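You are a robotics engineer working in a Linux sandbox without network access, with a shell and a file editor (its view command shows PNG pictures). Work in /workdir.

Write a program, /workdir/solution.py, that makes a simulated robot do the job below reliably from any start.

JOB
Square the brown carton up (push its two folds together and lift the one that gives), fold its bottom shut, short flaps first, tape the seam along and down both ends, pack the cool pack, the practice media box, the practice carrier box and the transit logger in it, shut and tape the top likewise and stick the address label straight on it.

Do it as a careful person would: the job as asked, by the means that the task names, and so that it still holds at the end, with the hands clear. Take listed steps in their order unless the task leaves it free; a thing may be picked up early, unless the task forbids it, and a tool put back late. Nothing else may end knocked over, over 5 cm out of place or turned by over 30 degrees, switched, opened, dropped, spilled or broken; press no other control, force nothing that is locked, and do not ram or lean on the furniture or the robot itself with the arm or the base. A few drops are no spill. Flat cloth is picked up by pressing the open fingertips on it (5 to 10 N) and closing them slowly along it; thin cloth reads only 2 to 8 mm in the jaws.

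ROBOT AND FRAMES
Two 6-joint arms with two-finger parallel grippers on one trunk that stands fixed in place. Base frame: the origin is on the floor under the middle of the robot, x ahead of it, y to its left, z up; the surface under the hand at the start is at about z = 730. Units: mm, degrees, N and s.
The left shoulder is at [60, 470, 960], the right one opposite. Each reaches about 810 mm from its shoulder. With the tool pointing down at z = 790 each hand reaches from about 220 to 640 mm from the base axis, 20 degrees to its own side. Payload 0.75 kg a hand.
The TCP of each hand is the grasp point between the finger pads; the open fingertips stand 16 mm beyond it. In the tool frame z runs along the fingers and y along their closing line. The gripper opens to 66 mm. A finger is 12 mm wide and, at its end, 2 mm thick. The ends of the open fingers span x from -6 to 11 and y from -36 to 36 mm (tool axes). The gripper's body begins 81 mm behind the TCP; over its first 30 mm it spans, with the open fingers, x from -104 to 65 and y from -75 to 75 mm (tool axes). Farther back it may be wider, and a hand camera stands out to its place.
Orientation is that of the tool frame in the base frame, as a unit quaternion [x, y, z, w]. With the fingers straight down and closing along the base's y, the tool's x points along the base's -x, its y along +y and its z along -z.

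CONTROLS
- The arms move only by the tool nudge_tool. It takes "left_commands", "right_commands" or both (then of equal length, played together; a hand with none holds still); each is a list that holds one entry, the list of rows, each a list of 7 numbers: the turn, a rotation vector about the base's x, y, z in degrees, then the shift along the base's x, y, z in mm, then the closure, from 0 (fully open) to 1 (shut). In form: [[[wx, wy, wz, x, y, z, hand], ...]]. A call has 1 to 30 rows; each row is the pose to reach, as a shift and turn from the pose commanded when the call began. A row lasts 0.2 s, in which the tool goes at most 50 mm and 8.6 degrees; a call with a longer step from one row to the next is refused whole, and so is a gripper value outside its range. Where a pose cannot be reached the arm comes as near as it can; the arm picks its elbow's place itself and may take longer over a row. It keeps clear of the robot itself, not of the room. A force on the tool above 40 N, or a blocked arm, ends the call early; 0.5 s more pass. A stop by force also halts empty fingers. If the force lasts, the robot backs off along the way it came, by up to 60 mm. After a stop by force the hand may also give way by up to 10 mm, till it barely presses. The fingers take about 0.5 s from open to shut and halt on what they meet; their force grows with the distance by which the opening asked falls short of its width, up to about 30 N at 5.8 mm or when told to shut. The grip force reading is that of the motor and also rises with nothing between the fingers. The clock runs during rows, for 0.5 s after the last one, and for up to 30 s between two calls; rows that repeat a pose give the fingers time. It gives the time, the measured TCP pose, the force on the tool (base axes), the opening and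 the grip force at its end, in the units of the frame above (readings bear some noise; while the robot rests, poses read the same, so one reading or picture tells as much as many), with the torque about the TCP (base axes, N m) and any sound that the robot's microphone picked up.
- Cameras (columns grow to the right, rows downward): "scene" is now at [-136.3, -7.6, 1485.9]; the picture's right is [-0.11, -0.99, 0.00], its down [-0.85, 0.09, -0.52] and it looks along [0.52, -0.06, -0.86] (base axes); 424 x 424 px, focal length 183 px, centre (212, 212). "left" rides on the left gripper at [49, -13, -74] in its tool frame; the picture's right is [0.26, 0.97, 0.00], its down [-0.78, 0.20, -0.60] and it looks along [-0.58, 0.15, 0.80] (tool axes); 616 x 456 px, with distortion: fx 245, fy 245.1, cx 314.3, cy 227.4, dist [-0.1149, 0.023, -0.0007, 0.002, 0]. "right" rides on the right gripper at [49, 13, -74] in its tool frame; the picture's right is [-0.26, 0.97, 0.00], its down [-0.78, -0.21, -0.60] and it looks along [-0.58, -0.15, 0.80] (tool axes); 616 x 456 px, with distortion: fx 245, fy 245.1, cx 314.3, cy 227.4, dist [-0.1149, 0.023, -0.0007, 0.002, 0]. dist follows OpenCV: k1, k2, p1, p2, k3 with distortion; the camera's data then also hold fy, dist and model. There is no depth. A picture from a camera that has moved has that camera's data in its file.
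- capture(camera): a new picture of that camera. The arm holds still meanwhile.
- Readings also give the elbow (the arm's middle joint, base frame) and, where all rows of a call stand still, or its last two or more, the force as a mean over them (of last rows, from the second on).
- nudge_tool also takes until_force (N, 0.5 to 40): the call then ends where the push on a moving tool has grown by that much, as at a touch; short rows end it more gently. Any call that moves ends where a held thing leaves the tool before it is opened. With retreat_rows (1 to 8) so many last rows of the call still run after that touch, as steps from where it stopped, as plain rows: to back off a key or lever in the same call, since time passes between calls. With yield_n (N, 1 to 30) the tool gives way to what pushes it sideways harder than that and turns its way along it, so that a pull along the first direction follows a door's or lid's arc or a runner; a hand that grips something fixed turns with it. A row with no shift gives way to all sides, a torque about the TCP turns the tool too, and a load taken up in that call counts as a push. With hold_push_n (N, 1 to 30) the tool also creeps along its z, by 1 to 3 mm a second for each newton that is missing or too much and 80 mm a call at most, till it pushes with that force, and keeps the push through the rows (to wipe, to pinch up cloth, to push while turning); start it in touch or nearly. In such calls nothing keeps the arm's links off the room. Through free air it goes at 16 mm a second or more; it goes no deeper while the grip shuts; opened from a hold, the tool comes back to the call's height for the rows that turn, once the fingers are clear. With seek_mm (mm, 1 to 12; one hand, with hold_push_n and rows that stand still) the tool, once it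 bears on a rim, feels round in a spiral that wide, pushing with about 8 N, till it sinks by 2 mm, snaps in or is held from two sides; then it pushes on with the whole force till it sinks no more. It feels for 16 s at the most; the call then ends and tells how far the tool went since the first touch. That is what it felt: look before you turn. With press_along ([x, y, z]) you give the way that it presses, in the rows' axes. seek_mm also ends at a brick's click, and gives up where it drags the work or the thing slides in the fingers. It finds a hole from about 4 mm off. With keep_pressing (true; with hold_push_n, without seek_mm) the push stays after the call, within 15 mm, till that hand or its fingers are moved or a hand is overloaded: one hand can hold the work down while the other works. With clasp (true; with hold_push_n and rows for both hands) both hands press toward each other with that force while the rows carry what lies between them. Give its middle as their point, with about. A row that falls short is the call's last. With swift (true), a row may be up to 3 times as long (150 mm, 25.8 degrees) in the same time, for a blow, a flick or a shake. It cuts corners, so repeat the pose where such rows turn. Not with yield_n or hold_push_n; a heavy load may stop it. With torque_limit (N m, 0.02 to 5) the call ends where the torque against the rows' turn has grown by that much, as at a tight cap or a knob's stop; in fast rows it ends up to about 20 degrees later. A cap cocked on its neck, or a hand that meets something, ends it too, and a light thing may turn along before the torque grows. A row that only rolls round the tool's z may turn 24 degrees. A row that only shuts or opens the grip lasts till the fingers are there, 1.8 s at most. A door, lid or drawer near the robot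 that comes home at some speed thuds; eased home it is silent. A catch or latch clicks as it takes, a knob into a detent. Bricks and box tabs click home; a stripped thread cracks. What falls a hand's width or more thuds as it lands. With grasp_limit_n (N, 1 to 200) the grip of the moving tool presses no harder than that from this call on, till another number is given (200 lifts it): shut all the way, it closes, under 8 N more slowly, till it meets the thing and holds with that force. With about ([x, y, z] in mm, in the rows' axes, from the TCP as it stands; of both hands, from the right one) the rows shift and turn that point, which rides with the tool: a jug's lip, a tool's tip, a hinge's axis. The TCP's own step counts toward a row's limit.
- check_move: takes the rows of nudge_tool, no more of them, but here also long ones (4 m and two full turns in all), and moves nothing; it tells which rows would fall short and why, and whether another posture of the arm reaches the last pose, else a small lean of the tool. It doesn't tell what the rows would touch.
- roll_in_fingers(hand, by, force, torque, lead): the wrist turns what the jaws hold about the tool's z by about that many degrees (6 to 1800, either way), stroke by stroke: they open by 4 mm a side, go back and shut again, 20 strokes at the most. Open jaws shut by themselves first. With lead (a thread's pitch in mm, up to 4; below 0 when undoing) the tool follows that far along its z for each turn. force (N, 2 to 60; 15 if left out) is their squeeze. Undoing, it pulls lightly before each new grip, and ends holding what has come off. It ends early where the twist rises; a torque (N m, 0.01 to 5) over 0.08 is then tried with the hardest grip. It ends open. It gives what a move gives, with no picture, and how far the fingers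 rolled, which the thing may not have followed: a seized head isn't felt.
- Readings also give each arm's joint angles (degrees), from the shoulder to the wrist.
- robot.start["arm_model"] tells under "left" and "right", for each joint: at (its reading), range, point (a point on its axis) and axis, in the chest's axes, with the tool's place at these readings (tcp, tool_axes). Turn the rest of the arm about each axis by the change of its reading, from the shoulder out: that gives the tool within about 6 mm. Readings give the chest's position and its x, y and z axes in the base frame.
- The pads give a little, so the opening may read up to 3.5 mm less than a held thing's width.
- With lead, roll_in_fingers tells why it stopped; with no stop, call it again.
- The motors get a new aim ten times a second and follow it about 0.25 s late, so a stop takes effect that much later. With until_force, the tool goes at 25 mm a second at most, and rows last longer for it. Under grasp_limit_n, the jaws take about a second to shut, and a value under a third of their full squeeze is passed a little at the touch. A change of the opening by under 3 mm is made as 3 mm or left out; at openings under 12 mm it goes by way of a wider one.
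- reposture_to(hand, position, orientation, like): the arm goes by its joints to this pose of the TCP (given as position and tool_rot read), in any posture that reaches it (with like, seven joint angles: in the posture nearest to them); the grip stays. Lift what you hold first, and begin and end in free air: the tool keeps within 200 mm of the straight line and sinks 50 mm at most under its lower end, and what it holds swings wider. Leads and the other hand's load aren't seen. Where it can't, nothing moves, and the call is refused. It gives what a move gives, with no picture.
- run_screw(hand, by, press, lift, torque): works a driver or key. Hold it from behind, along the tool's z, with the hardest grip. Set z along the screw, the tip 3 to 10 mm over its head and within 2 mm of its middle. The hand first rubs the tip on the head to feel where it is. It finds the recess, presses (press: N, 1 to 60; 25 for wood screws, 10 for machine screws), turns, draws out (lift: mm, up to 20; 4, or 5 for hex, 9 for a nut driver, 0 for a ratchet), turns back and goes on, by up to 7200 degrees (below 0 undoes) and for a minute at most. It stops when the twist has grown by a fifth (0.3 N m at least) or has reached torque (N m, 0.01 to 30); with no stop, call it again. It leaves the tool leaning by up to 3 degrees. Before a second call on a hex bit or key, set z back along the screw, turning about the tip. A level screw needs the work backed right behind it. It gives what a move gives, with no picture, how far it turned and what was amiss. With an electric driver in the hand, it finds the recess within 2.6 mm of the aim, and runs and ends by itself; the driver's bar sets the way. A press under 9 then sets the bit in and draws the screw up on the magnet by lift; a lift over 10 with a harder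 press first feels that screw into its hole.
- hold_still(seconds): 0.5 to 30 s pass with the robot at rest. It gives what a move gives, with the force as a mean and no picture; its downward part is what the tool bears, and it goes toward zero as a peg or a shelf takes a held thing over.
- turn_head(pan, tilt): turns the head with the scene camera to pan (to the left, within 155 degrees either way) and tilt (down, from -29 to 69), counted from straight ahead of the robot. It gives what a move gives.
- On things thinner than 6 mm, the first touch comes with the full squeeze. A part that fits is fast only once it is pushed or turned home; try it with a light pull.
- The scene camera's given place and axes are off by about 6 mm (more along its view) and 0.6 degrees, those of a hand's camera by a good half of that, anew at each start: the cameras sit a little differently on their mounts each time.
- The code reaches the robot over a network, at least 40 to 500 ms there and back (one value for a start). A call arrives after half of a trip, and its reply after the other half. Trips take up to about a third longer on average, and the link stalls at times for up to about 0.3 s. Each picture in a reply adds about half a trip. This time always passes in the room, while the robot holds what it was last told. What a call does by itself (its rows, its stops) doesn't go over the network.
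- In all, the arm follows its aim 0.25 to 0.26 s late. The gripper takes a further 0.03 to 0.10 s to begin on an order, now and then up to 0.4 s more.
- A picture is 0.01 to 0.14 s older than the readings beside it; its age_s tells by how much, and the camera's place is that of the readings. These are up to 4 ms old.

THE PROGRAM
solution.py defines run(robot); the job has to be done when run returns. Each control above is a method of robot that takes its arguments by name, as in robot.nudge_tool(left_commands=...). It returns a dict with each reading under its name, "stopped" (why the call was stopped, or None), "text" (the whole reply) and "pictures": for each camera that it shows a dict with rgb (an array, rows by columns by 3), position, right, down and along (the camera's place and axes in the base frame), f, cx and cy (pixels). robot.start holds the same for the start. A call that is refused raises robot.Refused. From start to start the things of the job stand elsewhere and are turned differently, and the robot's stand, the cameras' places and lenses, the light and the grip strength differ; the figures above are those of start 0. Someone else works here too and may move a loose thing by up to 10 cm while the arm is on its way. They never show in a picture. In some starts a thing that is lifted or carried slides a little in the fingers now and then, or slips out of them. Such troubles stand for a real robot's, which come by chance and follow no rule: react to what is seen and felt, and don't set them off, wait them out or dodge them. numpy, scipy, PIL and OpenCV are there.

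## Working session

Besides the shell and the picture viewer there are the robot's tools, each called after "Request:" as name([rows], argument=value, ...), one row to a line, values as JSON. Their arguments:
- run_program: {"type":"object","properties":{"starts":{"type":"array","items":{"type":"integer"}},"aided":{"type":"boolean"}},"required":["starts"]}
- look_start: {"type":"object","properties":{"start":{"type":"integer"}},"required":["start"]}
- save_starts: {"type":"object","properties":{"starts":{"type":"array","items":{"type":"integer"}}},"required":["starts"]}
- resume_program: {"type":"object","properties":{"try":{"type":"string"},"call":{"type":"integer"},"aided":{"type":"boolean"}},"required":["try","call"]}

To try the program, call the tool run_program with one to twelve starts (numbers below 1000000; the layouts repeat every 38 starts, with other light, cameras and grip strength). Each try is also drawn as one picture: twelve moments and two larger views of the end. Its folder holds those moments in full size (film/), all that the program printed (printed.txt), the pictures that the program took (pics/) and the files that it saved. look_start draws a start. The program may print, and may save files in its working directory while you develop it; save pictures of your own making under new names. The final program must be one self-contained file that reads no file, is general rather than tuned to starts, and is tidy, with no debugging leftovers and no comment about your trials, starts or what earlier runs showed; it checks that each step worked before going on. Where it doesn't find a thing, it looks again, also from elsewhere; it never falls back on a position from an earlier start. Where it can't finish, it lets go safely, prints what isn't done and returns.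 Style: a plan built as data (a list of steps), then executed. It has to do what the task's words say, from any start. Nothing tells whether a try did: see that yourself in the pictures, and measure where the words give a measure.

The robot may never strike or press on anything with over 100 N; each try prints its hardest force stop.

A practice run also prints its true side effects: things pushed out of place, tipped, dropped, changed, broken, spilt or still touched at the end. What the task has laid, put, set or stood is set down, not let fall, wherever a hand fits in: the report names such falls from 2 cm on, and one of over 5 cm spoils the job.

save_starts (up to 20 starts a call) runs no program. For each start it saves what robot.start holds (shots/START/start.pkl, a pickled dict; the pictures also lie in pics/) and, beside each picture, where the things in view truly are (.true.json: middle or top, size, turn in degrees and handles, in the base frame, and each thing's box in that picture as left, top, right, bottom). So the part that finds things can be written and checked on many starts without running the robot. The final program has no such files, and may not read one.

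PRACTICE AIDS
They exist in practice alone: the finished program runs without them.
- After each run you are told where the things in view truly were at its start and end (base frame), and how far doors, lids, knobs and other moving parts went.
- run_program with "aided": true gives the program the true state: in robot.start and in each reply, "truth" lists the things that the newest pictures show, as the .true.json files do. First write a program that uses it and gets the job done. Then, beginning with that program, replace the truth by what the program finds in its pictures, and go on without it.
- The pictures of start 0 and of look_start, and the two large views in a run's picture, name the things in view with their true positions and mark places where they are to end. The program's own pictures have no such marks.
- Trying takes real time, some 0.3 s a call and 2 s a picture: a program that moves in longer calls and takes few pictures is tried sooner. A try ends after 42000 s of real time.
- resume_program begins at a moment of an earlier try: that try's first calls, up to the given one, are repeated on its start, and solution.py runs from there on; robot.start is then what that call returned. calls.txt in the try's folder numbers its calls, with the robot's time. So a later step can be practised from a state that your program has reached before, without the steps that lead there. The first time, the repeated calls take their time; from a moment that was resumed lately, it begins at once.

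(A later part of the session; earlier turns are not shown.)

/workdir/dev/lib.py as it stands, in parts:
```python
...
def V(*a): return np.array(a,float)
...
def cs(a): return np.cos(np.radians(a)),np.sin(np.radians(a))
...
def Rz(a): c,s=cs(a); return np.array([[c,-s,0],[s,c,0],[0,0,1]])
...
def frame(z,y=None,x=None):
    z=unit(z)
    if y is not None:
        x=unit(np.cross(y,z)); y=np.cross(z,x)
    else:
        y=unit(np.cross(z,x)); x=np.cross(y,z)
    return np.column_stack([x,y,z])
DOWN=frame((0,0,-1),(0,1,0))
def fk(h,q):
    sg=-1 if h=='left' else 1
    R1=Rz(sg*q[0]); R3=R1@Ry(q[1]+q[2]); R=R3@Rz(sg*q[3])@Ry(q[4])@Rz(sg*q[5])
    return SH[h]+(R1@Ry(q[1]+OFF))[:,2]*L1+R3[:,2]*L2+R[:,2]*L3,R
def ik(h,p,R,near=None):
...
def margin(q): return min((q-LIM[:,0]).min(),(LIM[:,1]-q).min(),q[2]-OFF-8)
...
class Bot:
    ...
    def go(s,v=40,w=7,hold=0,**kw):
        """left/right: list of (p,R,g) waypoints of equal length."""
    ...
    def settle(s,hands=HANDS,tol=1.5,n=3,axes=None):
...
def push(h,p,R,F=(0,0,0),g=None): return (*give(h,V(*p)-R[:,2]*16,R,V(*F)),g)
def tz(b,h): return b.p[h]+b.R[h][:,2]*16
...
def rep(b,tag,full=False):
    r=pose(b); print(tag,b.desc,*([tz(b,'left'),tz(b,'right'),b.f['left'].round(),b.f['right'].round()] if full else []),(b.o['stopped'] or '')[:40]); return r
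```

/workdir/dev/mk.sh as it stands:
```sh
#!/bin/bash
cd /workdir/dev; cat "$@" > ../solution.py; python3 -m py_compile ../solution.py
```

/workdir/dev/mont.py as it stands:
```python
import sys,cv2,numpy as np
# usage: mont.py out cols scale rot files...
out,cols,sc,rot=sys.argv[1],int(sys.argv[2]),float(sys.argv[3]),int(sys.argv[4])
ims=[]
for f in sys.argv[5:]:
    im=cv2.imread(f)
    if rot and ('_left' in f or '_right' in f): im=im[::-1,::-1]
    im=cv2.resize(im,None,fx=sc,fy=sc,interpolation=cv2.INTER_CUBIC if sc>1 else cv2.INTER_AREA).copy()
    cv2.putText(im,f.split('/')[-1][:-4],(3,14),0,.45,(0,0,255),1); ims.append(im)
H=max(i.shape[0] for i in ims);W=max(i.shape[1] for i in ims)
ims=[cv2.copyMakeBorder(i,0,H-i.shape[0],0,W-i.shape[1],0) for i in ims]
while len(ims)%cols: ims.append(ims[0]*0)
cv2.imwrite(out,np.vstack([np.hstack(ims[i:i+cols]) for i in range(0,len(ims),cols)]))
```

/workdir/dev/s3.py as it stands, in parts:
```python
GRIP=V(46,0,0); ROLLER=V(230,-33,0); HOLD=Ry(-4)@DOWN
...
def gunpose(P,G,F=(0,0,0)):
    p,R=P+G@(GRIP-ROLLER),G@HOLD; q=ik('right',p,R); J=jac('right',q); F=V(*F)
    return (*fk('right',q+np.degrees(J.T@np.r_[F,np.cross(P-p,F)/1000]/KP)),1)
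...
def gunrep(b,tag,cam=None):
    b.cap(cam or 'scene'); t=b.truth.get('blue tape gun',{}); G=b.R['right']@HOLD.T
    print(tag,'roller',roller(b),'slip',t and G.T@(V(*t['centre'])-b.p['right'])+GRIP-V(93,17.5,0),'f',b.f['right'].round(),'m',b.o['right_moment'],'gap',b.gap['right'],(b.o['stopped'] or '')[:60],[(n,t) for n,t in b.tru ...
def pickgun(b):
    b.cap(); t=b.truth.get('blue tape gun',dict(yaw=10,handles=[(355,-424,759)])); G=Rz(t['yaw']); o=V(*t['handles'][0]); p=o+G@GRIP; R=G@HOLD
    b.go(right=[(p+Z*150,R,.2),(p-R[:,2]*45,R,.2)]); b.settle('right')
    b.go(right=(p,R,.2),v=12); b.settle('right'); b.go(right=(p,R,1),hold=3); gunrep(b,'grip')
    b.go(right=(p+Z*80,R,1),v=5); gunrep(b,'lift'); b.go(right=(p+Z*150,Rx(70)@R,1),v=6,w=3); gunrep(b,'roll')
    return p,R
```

Request:
resume_program(try="039_start3", call=67, aided=true)

```text
start 3: the program ran to its end; ended at 160 s after 33 calls; force stops 0; side effects: course carton back bottom is still touched; course carton front bottom is still touched; picture: runs/050_start3/film.png
truly, at the start (base frame, mm): brown carton middle [420.0, -15.0, 732.0], turned -90.0 degrees; cool pack middle [367.0, 174.0, 742.0], turned 162.0 degrees; brown carton inside top [375.0, -15.0, 808.0], turned -90.0 degrees; practice media box middle [363.0, 392.0, 749.0], turned -106.0 degrees; practice carrier box middle [549.0, 256.0, 743.0], turned -108.0 degrees; transit logger middle [432.0, 276.0, 739.0], turned 107.0 degrees; address label middle [375.0, -535.0, 806.0], turned -90.0 degrees; brown carton back bottom flap middle [331.0, -165.0, 741.0], turned to 0.0 degrees (shut 90.0, open 0.0); brown carton back wall middle [420.0, -165.0, 741.0], turned to 178.0 degrees (shut 90.0, open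 0.0); brown carton front bottom flap middle [331.0, -15.0, 732.0], turned to 0.0 degrees (shut 90.0, open 0.0); brown carton left bottom flap middle [335.0, 20.0, 738.0], turned to 0.0 degrees (shut 90.0, open 0.0); brown carton left wall middle [420.0, 20.0, 738.0], turned to 2.0 degrees (shut 90.0, open 0.0); brown carton back top flap middle [509.0, -165.0, 741.0], turned to 0.0 degrees (shut 90.0, open 0.0); brown carton front top flap middle [509.0, -15.0, 732.0], turned to 0.0 degrees (shut 90.0, open 0.0); brown carton left top flap middle [505.0, 20.0, 738.0], turned to 0.0 degrees (shut 90.0, open 0.0); blue tape gun middle [444.0, -391.0, 759.0], turned 10.0 degrees
truly, at the end (base frame, mm): brown carton middle [305.0, -37.0, 855.0], turned -87.0 degrees; cool pack middle [367.0, 191.0, 742.0], turned 166.0 degrees; brown carton inside top [381.0, -33.0, 900.0], turned -87.0 degrees; practice media box middle [363.0, 392.0, 749.0], turned -106.0 degrees; practice carrier box middle [549.0, 256.0, 743.0], turned -108.0 degrees; transit logger middle [432.0, 276.0, 739.0], turned 107.0 degrees; address label middle [375.0, -535.0, 806.0], turned -90.0 degrees; brown carton left bottom flap middle [379.0, 44.0, 902.0], turned to 90.0 degrees (shut 90.0, open 0.0); brown carton back bottom flap middle [419.0, -25.0, 906.0], turned to 90.3 degrees (shut 90.0, open 0.0); brown carton front bottom flap middle [342.0, -35.0, 908.0], turned to 86.8 degrees (shut 90.0, open 0.0); brown carton left wall middle [375.0, 82.0, 855.0], turned to 92.4 degrees (shut 90.0, open 0.0); brown carton back wall middle [458.0, -23.0, 855.0], turned to 87.6 degrees (shut 90.0, open 0.0); brown carton right bottom flap middle [383.0, -104.0, 902.0], turned to 90.0 degrees (shut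 90.0, open 0.0); brown carton right wall middle [387.0, -142.0, 855.0], turned to 92.4 degrees (shut 90.0, open 0.0); brown carton left top flap middle [376.0, 82.0, 770.0], turned to 0.0 degrees (shut 90.0, open 0.0); brown carton front top flap middle [314.0, -37.0, 767.0], turned to 13.8 degrees (shut 90.0, open 0.0)
truly, parts that move: brown carton back bottom flap turns from 90 (shut) to 0 (open) degrees: 0 at the start, 0 to 90.3 on the way, 90.3 at the end; brown carton back wall turns from 90 (shut) to 0 (open) degrees: 178 at the start, 87.6 to 178 on the way, 87.6 at the end; brown carton front bottom flap turns from 90 (shut) to 0 (open) degrees: 0 at the start, 0 to 90.3 on the way, 86.8 at the end; brown carton left bottom flap turns from 90 (shut) to 0 (open) degrees: 0 at the start, 0 to 108.2 on the way, 90 at the end; brown carton left wall turns from 90 (shut) to 0 (open) degrees: 2 at the start, 2 to 92.4 on the way, 92.4 at the end; brown carton back top flap turns from 90 (shut) to 0 (open) degrees: 0 at the start, -0.3 to 4.7 on the way, 2.8 at the end; brown carton front top flap turns from 90 (shut) to 0 (open) degrees: 0 at the start, 0 to 13.8 on the way, 13.8 at the end; brown carton left top flap turns from 90 (shut) to 0 (open) degrees: 0 at the start, 0 to 0 on the way, 0 at the end
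start O=[388.8 -34.2 856.3] yaw=7.2 u=[  0.1   0.  -57.3] roll=0 th=89.0 lb=51 rb=49 
down O=[389.8 -34.2 856.3] yaw=7.3 u=[  0.1   0.  -57.3] roll=0 th=88.9 lb=107 rb=110 
     [-108   88  -11] [-40  86  -9] [ 88 -88 -14] [ 20 -86 -11] [-2.  6. 21.] [ 1. -1. 19.]
20 O=[390.8 -34.  856.3] yaw=7.2 u=[  0.    0.  -57.3] roll=-0 th=88.9 bb=14 lb=108 rb=97 
     [-108   87  -11] [-40  86  -9] [ 77 -76  30] [ 19 -84  -4] [ 1.  1. 20.] [ 4. -1. 27.]
40 O=[391.5 -33.8 856.3] yaw=7.5 u=[ -0.   -0.  -57.3] roll=-0 th=88.8 bb=32 lb=108 rb=96 
     [-108   88  -11] [-40  87  -8] [ 60 -61  43] [ 16 -82  -4] [ 0. -0. 19.] [-1. -1. 27.]
57 O=[392.6 -33.5 856.3] yaw=7.6 u=[  0.    0.  -57.3] roll=-0 th=88.5 bb=48 lb=108 rb=98 
     [-108   88  -12] [-40  87  -9] [ 37 -49  48] [ 14 -82  -7] [ 1.  0. 18.] [-0. -2. 26.]
over O=[391.5 -32.5 856.2] yaw=8.5 u=[  0.1  -0.1 -57.3] roll=-0 th=87.9 bb=49 lb=85 rb=98 bt=1 
     [-101   24   60] [-33  23  60] [ 35 -49  48] [ 13 -82  -7] [ 2. -3.  1.] [ 1. -0. 23.]
45 O=[405.8 -32.5 856.2] yaw=3.1 u=[  0.1  -0.1 -57.3] roll=-0 th=92.4 bb=52 fb=33 lb=88 rb=99 bt=4 
     [-44  22  50] [24 28 50] [ 25 -45  48] [ 10 -81  -8] [-8. -0.  5.] [ 2.  2. 22.]
52 O=[405.5 -32.5 856.2] yaw=3.3 u=[  0.1  -0.1 -57.3] roll=-0 th=92.4 bb=56 fb=53 lb=88 rb=100 bt=4 
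     [-34  26  32] [33 32 33] [ 25 -45  48] [ 10 -82  -8] [ 2. -3. 16.] [ 2.  1. 22.]
out O=[402.5 -32.5 856.2] yaw=3.3 u=[  0.1   0.1 -57.3] roll=0 th=92.4 bb=58 fb=56 lb=88 rb=88 bt=2 
     [-33  26  29] [35 32 30] [  39 -156  151] [  23 -192   95] [ 2. -2. 14.] [ 0.  1. -4.]
flat O=[381.2 -30.  855. ] yaw=2.8 u=[  0.3   0.  -57.3] roll=0 th=92.4 bb=90 fb=86 lb=90 rb=90 ft=13 
     [-34  30   1] [34 34 -1] [  62 -160  151] [  46 -196   96] [-3.  1. 22.] [ 0.  1. -4.]
```

```bash
cd /workdir
tail -9 runs/050_start3/calls.txt
cat > dev/r.py <<'E'
def run(robot):
    b=Bot(robot); O,Q,th=rep(b,'start'); R=b.R['left']; p=tz(b,'left')
    b.go(left=push('left',V(*p[:2],908),R,(0,0,-10),0),v=5); O,Q,th=rep(b,'flat',1); O[2]=908.5
    b.go(right=(V(350,-350,1000),DOWN)); pickgun(b)
    def at(y,z,hd,F=(0,0)):
        x=Q@V(0,*cs(hd)[::-1])*V(1,1,-1); G=frame(-Q@X,x=x)
        return gunpose(O+Q@V(0,y,z),G,Q@V(0,*F))
    b.go(right=[at(-220,20,35),at(-145,-45,35)],v=12,w=3); b.settle('right'); gunrep(b,'pre','right')
    b.go(right=at(-125,-45,35,(5,0)),v=3); gunrep(b,'press','right'); rep(b,'')
    b.go(right=at(-125,-12,35,(5,2)),v=3); gunrep(b,'up','right'); rep(b,'')
    b.go(right=[at(-112-14*cs(a)[0],-2+14*cs(a)[1],35-a/4,(5*cs(a)[0],-5*cs(a)[1])) for a in (0,30,60,90)],v=3); gunrep(b,'corner','right'); rep(b,'')
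    b.go(right=at(-50,12,10,(3,-6)),v=4); gunrep(b,'top','right'); rep(b,'')
E
dev/mk.sh lib.py s1.py s2.py s3.py r.py
```

```text
92 150.2 s capture
93 154.4 s nudge_tool
94 154.6 s capture
95 157.6 s nudge_tool
96 158.5 s nudge_tool
97 159.5 s nudge_tool
98 159.7 s capture
99 160.0 s capture
100 160.3 s capture
```

Request:
resume_program(try="050_start3", call=93, aided=true)

```text
start 3: the program ran to its end; ended at 206 s after 34 calls; force stops 0; side effects: course carton back bottom is still touched; course carton front bottom is still touched; course gun is still touched; picture: runs/051_start3/film.png
truly, at the start (base frame, mm): brown carton middle [420.0, -15.0, 732.0], turned -90.0 degrees; cool pack middle [367.0, 174.0, 742.0], turned 162.0 degrees; brown carton inside top [375.0, -15.0, 808.0], turned -90.0 degrees; practice media box middle [363.0, 392.0, 749.0], turned -106.0 degrees; practice carrier box middle [549.0, 256.0, 743.0], turned -108.0 degrees; transit logger middle [432.0, 276.0, 739.0], turned 107.0 degrees; address label middle [375.0, -535.0, 806.0], turned -90.0 degrees; brown carton back bottom flap middle [331.0, -165.0, 741.0], turned to 0.0 degrees (shut 90.0, open 0.0); brown carton back wall middle [420.0, -165.0, 741.0], turned to 178.0 degrees (shut 90.0, open 0.0); brown carton front bottom flap middle [331.0, -15.0, 732.0], turned to 0.0 degrees (shut 90.0, open 0.0); brown carton left bottom flap middle [335.0, 20.0, 738.0], turned to 0.0 degrees (shut 90.0, open 0.0); brown carton left wall middle [420.0, 20.0, 738.0], turned to 2.0 degrees (shut 90.0, open 0.0); brown carton back top flap middle [509.0, -165.0, 741.0], turned to 0.0 degrees (shut 90.0, open 0.0); brown carton front top flap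 middle [509.0, -15.0, 732.0], turned to 0.0 degrees (shut 90.0, open 0.0); brown carton left top flap middle [505.0, 20.0, 738.0], turned to 0.0 degrees (shut 90.0, open 0.0); blue tape gun middle [444.0, -391.0, 759.0], turned 10.0 degrees
truly, at the end (base frame, mm): brown carton middle [329.0, -40.0, 856.0], turned -87.0 degrees; cool pack middle [367.0, 191.0, 742.0], turned 166.0 degrees; brown carton inside top [405.0, -36.0, 901.0], turned -87.0 degrees; practice media box middle [363.0, 392.0, 749.0], turned -106.0 degrees; practice carrier box middle [549.0, 256.0, 743.0], turned -108.0 degrees; transit logger middle [432.0, 276.0, 739.0], turned 107.0 degrees; address label middle [375.0, -535.0, 806.0], turned -90.0 degrees; brown carton left bottom flap middle [403.0, 41.0, 903.0], turned to 90.0 degrees (shut 90.0, open 0.0); brown carton back bottom flap middle [444.0, -27.0, 907.0], turned to 90.3 degrees (shut 90.0, open 0.0); brown carton front bottom flap middle [367.0, -38.0, 907.0], turned to 90.3 degrees (shut 90.0, open 0.0); blue tape gun middle [425.0, -371.0, 1028.0], turned 113.0 degrees; brown carton left wall middle [399.0, 79.0, 856.0], turned to 92.4 degrees (shut 90.0, open 0.0); brown carton back wall middle [482.0, -25.0, 856.0], turned to 87.6 degrees (shut 90.0, open 0.0); brown carton right bottom flap middle [408.0, -106.0, 903.0], turned to 90.0 degrees (shut 90.0, open 0.0); brown carton right wall middle [412.0, -144.0, 856.0], turned to 92.4 degrees (shut 90.0, open 0.0); brown carton back top flap middle [479.0, -25.0, 768.0], turned to 4.2 degrees (shut 90.0, open 0.0)
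truly, parts that move: brown carton back bottom flap turns from 90 (shut) to 0 (open) degrees: 0 at the start, 0 to 90.3 on the way, 90.3 at the end; brown carton back wall turns from 90 (shut) to 0 (open) degrees: 178 at the start, 87.6 to 178 on the way, 87.6 at the end; brown carton front bottom flap turns from 90 (shut) to 0 (open) degrees: 0 at the start, 0 to 90.3 on the way, 90.3 at the end; brown carton left bottom flap turns from 90 (shut) to 0 (open) degrees: 0 at the start, 0 to 108.2 on the way, 90 at the end; brown carton left wall turns from 90 (shut) to 0 (open) degrees: 2 at the start, 2 to 92.4 on the way, 92.4 at the end; brown carton back top flap turns from 90 (shut) to 0 (open) degrees: 0 at the start, -0.3 to 4.7 on the way, 4.2 at the end; brown carton front top flap turns from 90 (shut) to 0 (open) degrees: 0 at the start, 0 to 0 on the way, 0 at the end; brown carton left top flap turns from 90 (shut) to 0 (open) degrees: 0 at the start, 0 to 0 on the way, 0 at the end
 -10.] m [-0.11, 0.1, 0.0] gap 21.6  []
roll roller [ 585.1 -416.3  893.8] slip [ 1.3  1.3 -5.1] f [-4.  2. -1.] m [-0.24, 0.28, 0.04] gap 21.6  []
LIMIT right -3.9061722684017752 [  41.3   -0.8  148.8   41.8  -61.4 -165.7]
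TEXT ['right hand out of reach, approached as far as the arm can: row 25 (row 25: joint 4 at its end (1 is at the shoulder); short by 5.0 mm and 4.0 degrees)']
TEXT ['right hand out of reach, approached as far as the arm can: row 1 (row 1: joint 4 at its end (1 is at the shoulder); short by 8.0 mm and 0.0 degrees)']
TEXT ['right hand out of reach, approached as far as the arm can: row 1 (row 1: joint 4 at its end (1 is at the shoulder); short by 26.0 mm and 5.0 degrees)']
TEXT ['right hand out of reach, approached as far as the arm can: row 1 (row 1: joint 4 at its end (1 is at the shoulder); short by 25.0 mm and 5.0 degrees)']
TEXT ['right hand out of reach, approached as far as the arm can: row 1 (row 1: joint 4 at its end (1 is at the shoulder); short by 26.0 mm and 5.0 degrees)']
pre roller [ 393.4 -288.2  879. ] slip [-1.2 -3.1 -5.5] f [-1.  0. -0.] m [-0.09, 0.17, -0.02] gap 21.6  []
TEXT ['right hand out of reach, approached as far as the arm can: row 5 (row 5: joint 4 at its end (1 is at the shoulder); short by 5.0 mm and 0.0 degrees)']
press roller [ 389.6 -279.7  879.4] slip [-1.5 -2.7 -5.3] f [-2. -0. -0.] m [-0.01, 0.14, -0.07] gap 21.6  []
 O=[405.4 -32.5 856.1] yaw=3.2 u=[  0.1   0.  -57.3] roll=0 th=92.4 bb=90 fb=90 lb=90 rb=90 bt=4 
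up roller [ 386.6 -276.4  908.3] slip [-1.2 -2.2 -5.1] f [  2.   1. -10.] m [0.06, -0.12, 0.01] gap 21.6  []
 O=[405.4 -32.5 856.1] yaw=3.2 u=[  0.1   0.  -57.3] roll=0 th=92.4 bb=90 fb=90 lb=90 rb=90 bt=4 
LIMIT right -4.75218466882481 [ 57.   -4.6 127.8  72.5 -56.5 137.6]
TEXT ['right hand out of reach, approached as far as the arm can: row 4 (row 4: joint 4 at its end (1 is at the shoulder); short by 4.0 mm and 1.0 degrees)']
corner roller [ 388.8 -282.5  915.8] slip [-1.5 -3.  -5.8] f [  2.  -0. -10.] m [-0.12, 0.0, 0.06] gap 21.6  []
 O=[405.4 -32.5 856.1] yaw=3.2 u=[  0.1   0.  -57.3] roll=0 th=92.4 bb=90 fb=90 lb=90 rb=90 bt=4 
TEXT ['right hand out of reach, approached as far as the arm can: row 2 (row 2: joint 4 at its end (1 is at the shoulder); short by 5.0 mm and 0.0 degrees)']
top roller [ 389.5 -280.9  917.3] slip [-1.9 -2.4 -5.2] f [ 2.  1. -8.] m [-0.03, 0.16, -0.03] gap 21.6  []
 O=[405.4 -32.5 856.1] yaw=3.2 u=[  0.1   0.  -57.3] roll=0 th=92.4 bb=90 fb=90 lb=90 rb=90 bt=4
```

```bash
cd /workdir && python3 dev/mont.py tmp/m.png 3 0.8 0 $(ls runs/051*/pics/*right.png | tail -5) $(ls runs/051*/pics/*scene.png | tail -1)
```

```text
(no output)
```

View /workdir/tmp/m.png

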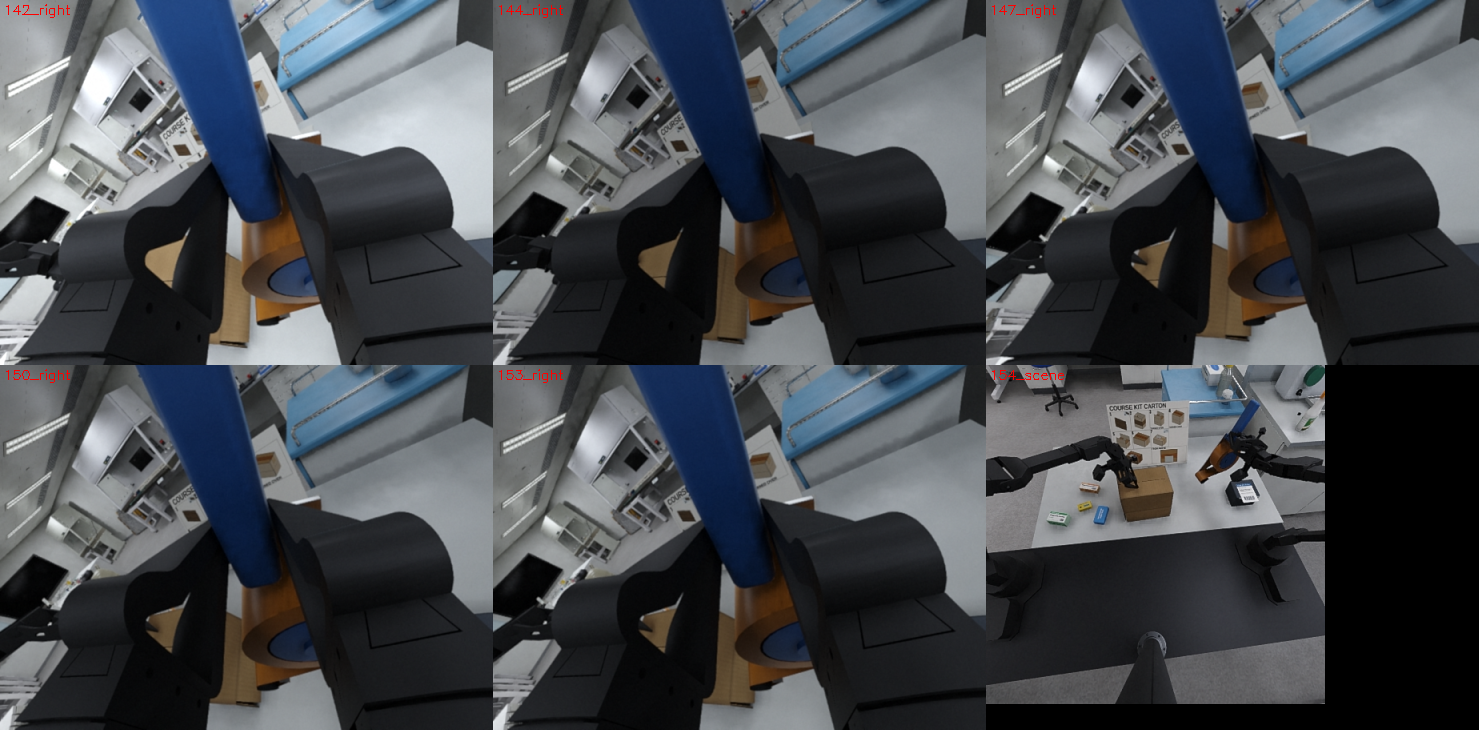

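```bash
cd /workdir
cat > tmp/c1.py <<'E'
exec(open('/workdir/dev/col.py').read()); exec(open('/workdir/dev/s3.py').read())
def at(O,Q,y,z,hd):
    G=frame(-Q@X,x=Q@V(0,cs(hd)[1],-cs(hd)[0])); P=O+Q@V(0,y,z); return P+G@(GRIP-ROLLER),G@HOLD
path=[(-220,20,35),(-145,-45,35),(-125,-12,35),(-112,12,10),(0,12,0),(112,12,-20),(125,-5,-45),(125,-55,-50),(125,-60,-30)]
for O,yaw in ((V(400,-35,908),0),(V(400,-120,908),0),(V(400,-60,908),25),(V(420,-80,838),25),(V(400,-40,908),45),(V(400,-40,908),90)):
    print(O,yaw); q=V(40,0,140,-138,60,14)
    for p in path:
        q=ik('right',*at(O,Rz(yaw),*p),q); print('   ',p,q.round(),margin(q).round())
G=Rz(10); p=V(355,-424,759)+G@GRIP
q0=ik('right',p+Z*200,G@HOLD); q1=ik('right',*at(V(400,-35,908),Rz(0),*path[0]),V(40,0,140,-138,60,14))
for k in np.linspace(0,1,9):
    p,R=fk('right',q0+(q1-q0)*k); G=R@HOLD.T; print((q0+(q1-q0)*k).round(),p.round(),(p+G@(ROLLER-GRIP)).round(),G[2].round(2))
E
python3 tmp/c1.py
```

```text
[400. -35. 908.] 0
    (-220, 20, 35) [  28.  -26.  154. -140.   42.    4.] 24.0
    (-145, -45, 35) [  47.   -2.  151. -130.   65.   11.] 27.0
    (-125, -12, 35) [  50.   -7.  146. -122.   61.    1.] 32.0
    (-112, 12, 10) [  61.   -5.  126. -103.   63.  -47.] 52.0
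    (0, 12, 0) [ 71.  17.  94. -93.  71. -69.] 53.0
    (112, 12, -20) [  76.   64.   11.  -83.   79. -126.] -8.0
    (125, -5, -45) [  78.   70.   11.  -86.   82. -144.] -8.0
    (125, -55, -50) [  78.   75.   11.  -87.   82. -144.] -8.0
    (125, -60, -30) [  77.   72.   11.  -85.   80. -128.] -8.0
[ 400. -120.  908.] 0
    (-220, 20, 35) [ -4. -30. 157. 168.  34.  45.] 7.0
    (-145, -45, 35) [  25.  -10.  160. -154.   59.   22.] 18.0
    (-125, -12, 35) [  31.  -18.  156. -142.   51.   11.] 22.0
    (-112, 12, 10) [  51.  -18.  139. -110.   54.  -44.] 39.0
    (0, 12, 0) [ 66.   4. 113. -98.  67. -62.] 59.0
    (112, 12, -20) [  74.   35.   65.  -89.   75. -101.] 35.0
    (125, -5, -45) [  77.   69.   11.  -85.   80. -146.] -8.0
    (125, -55, -50) [  77.   75.   11.  -87.   80. -145.] -8.0
    (125, -60, -30) [  76.   51.   52.  -89.   77. -108.] 19.0
[400. -60. 908.] 25
    (-220, 20, 35) [  -0.    3.  125.  -43.  -43. -113.] 53.0
    (-145, -45, 35) [  13.    9.  134.  -18.  -51. -134.] 41.0
    (-125, -12, 35) [  17.    3.  133.  -14.  -44. -135.] 40.0
    (-112, 12, 10) [  35.   -6.  127. -161.   29.   -7.] 14.0
    (0, 12, 0) [  60.    3.  114. -119.   40.  -51.] 56.0
    (112, 12, -20) [ 78.  26.  81. -97.  55. -92.] 44.0
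    (125, -5, -45) [  84.   45.   57.  -93.   62. -123.] 25.0
    (125, -55, -50) [  85.   52.   55.  -96.   63. -122.] 18.0
    (125, -60, -30) [  81.   39.   75. -100.   60.  -94.] 31.0
[420. -80. 838.] 25
    (-220, 20, 35) [ -4.  16. 124. 140.  54.  59.] 35.0
    (-145, -45, 35) [  9.  24. 131. 159.  63.  44.] 16.0
    (-125, -12, 35) [ 13.  18. 132. 163.  58.  44.] 12.0
    (-112, 12, 10) [  29.    5.  131. -174.   42.    6.] 1.0
    (0, 12, 0) [  55.   10.  121. -136.   46.  -32.] 39.0
    (112, 12, -20) [  75.   28.   91. -108.   55.  -76.] 42.0
    (125, -5, -45) [  82.   46.   69. -101.   61. -108.] 24.0
    (125, -55, -50) [  82.   55.   64. -103.   63. -108.] 15.0
    (125, -60, -30) [  79.   43.   82. -109.   60.  -81.] 27.0
[400. -40. 908.] 45
    (-220, 20, 35) [  4.  26.  90. -68. -47. -88.] 44.0
    (-145, -45, 35) [  12.   26.  105.  -49.  -49. -110.] 44.0
    (-125, -12, 35) [  15.   20.  107.  -49.  -45. -108.] 50.0
    (-112, 12, 10) [  27.    8.  110.  -41.  -30. -135.] 40.0
    (0, 12, 0) [  50.    4.  113. -167.   24.  -11.] 8.0
    (112, 12, -20) [  77.   14.  100. -117.   37.  -75.] 56.0
    (125, -5, -45) [  86.   28.   89. -111.   48. -102.] 42.0
    (125, -55, -50) [  88.   35.   89. -116.   53.  -99.] 35.0
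    (125, -60, -30) [  82.   26.   99. -122.   47.  -75.] 44.0
[400. -40. 908.] 90
    (-220, 20, 35) [ 18.  70.  11. -96. -75. -45.] -8.0
    (-145, -45, 35) [ 20.  75.  11. -95. -72. -50.] -8.0
    (-125, -12, 35) [ 21.  72.  11. -96. -72. -47.] -8.0
    (-112, 12, 10) [ 24.  50.  40. -94. -67. -78.] 20.0
    (0, 12, 0) [  32.   20.   91.  -82.  -59. -111.] 46.0
    (112, 12, -20) [  50.   -4.  123.  -62.  -44. -149.] 26.0
    (125, -5, -45) [ 67.  -6. 138. -31. -43. 157.] 18.0
    (125, -55, -50) [ 70.   4. 143. -21. -56. 141.] 34.0
    (125, -60, -30) [ 58.   2. 136. -40. -51. 176.] -1.0
[  9.  -2. 112.   0.  66.  -1.] [ 400. -416.  959.] [ 587. -417.  959.] [-0.  0.  1.]
[ 11.  -5. 117. -17.  63.  -0.] [ 394. -457.  958.] [ 579. -429.  966.] [-0.  -0.3  1. ]
[ 14.  -8. 123. -35.  60.   0.] [ 397. -490.  970.] [ 573. -428.  979.] [-0.  -0.5  0.8]
[ 16. -11. 128. -52.  57.   1.] [ 405. -509.  990.] [ 565. -412.  991.] [-0.1 -0.7  0.7]
[ 18. -14. 133. -70.  54.   2.] [ 415. -511. 1014.] [ 551. -384.  999.] [-0.2 -0.8  0.5]
[ 21. -17. 138. -87.  51.   2.] [ 423. -498. 1037.] [ 528. -348.  998.] [-0.4 -0.9  0.3]
[  23.  -20.  143. -105.   48.    3.] [ 426. -469. 1054.] [ 495. -310.  985.] [-0.5 -0.8  0.2]
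[  26.  -23.  149. -122.   45.    4.] [ 419. -431. 1062.] [ 451. -277.  962.] [-0.7 -0.7  0.1]
[  28.  -26.  154. -140.   42.    4.] [ 400. -388. 1060.] [ 400. -255.  928.] [-0.8 -0.6 -0. ]
```

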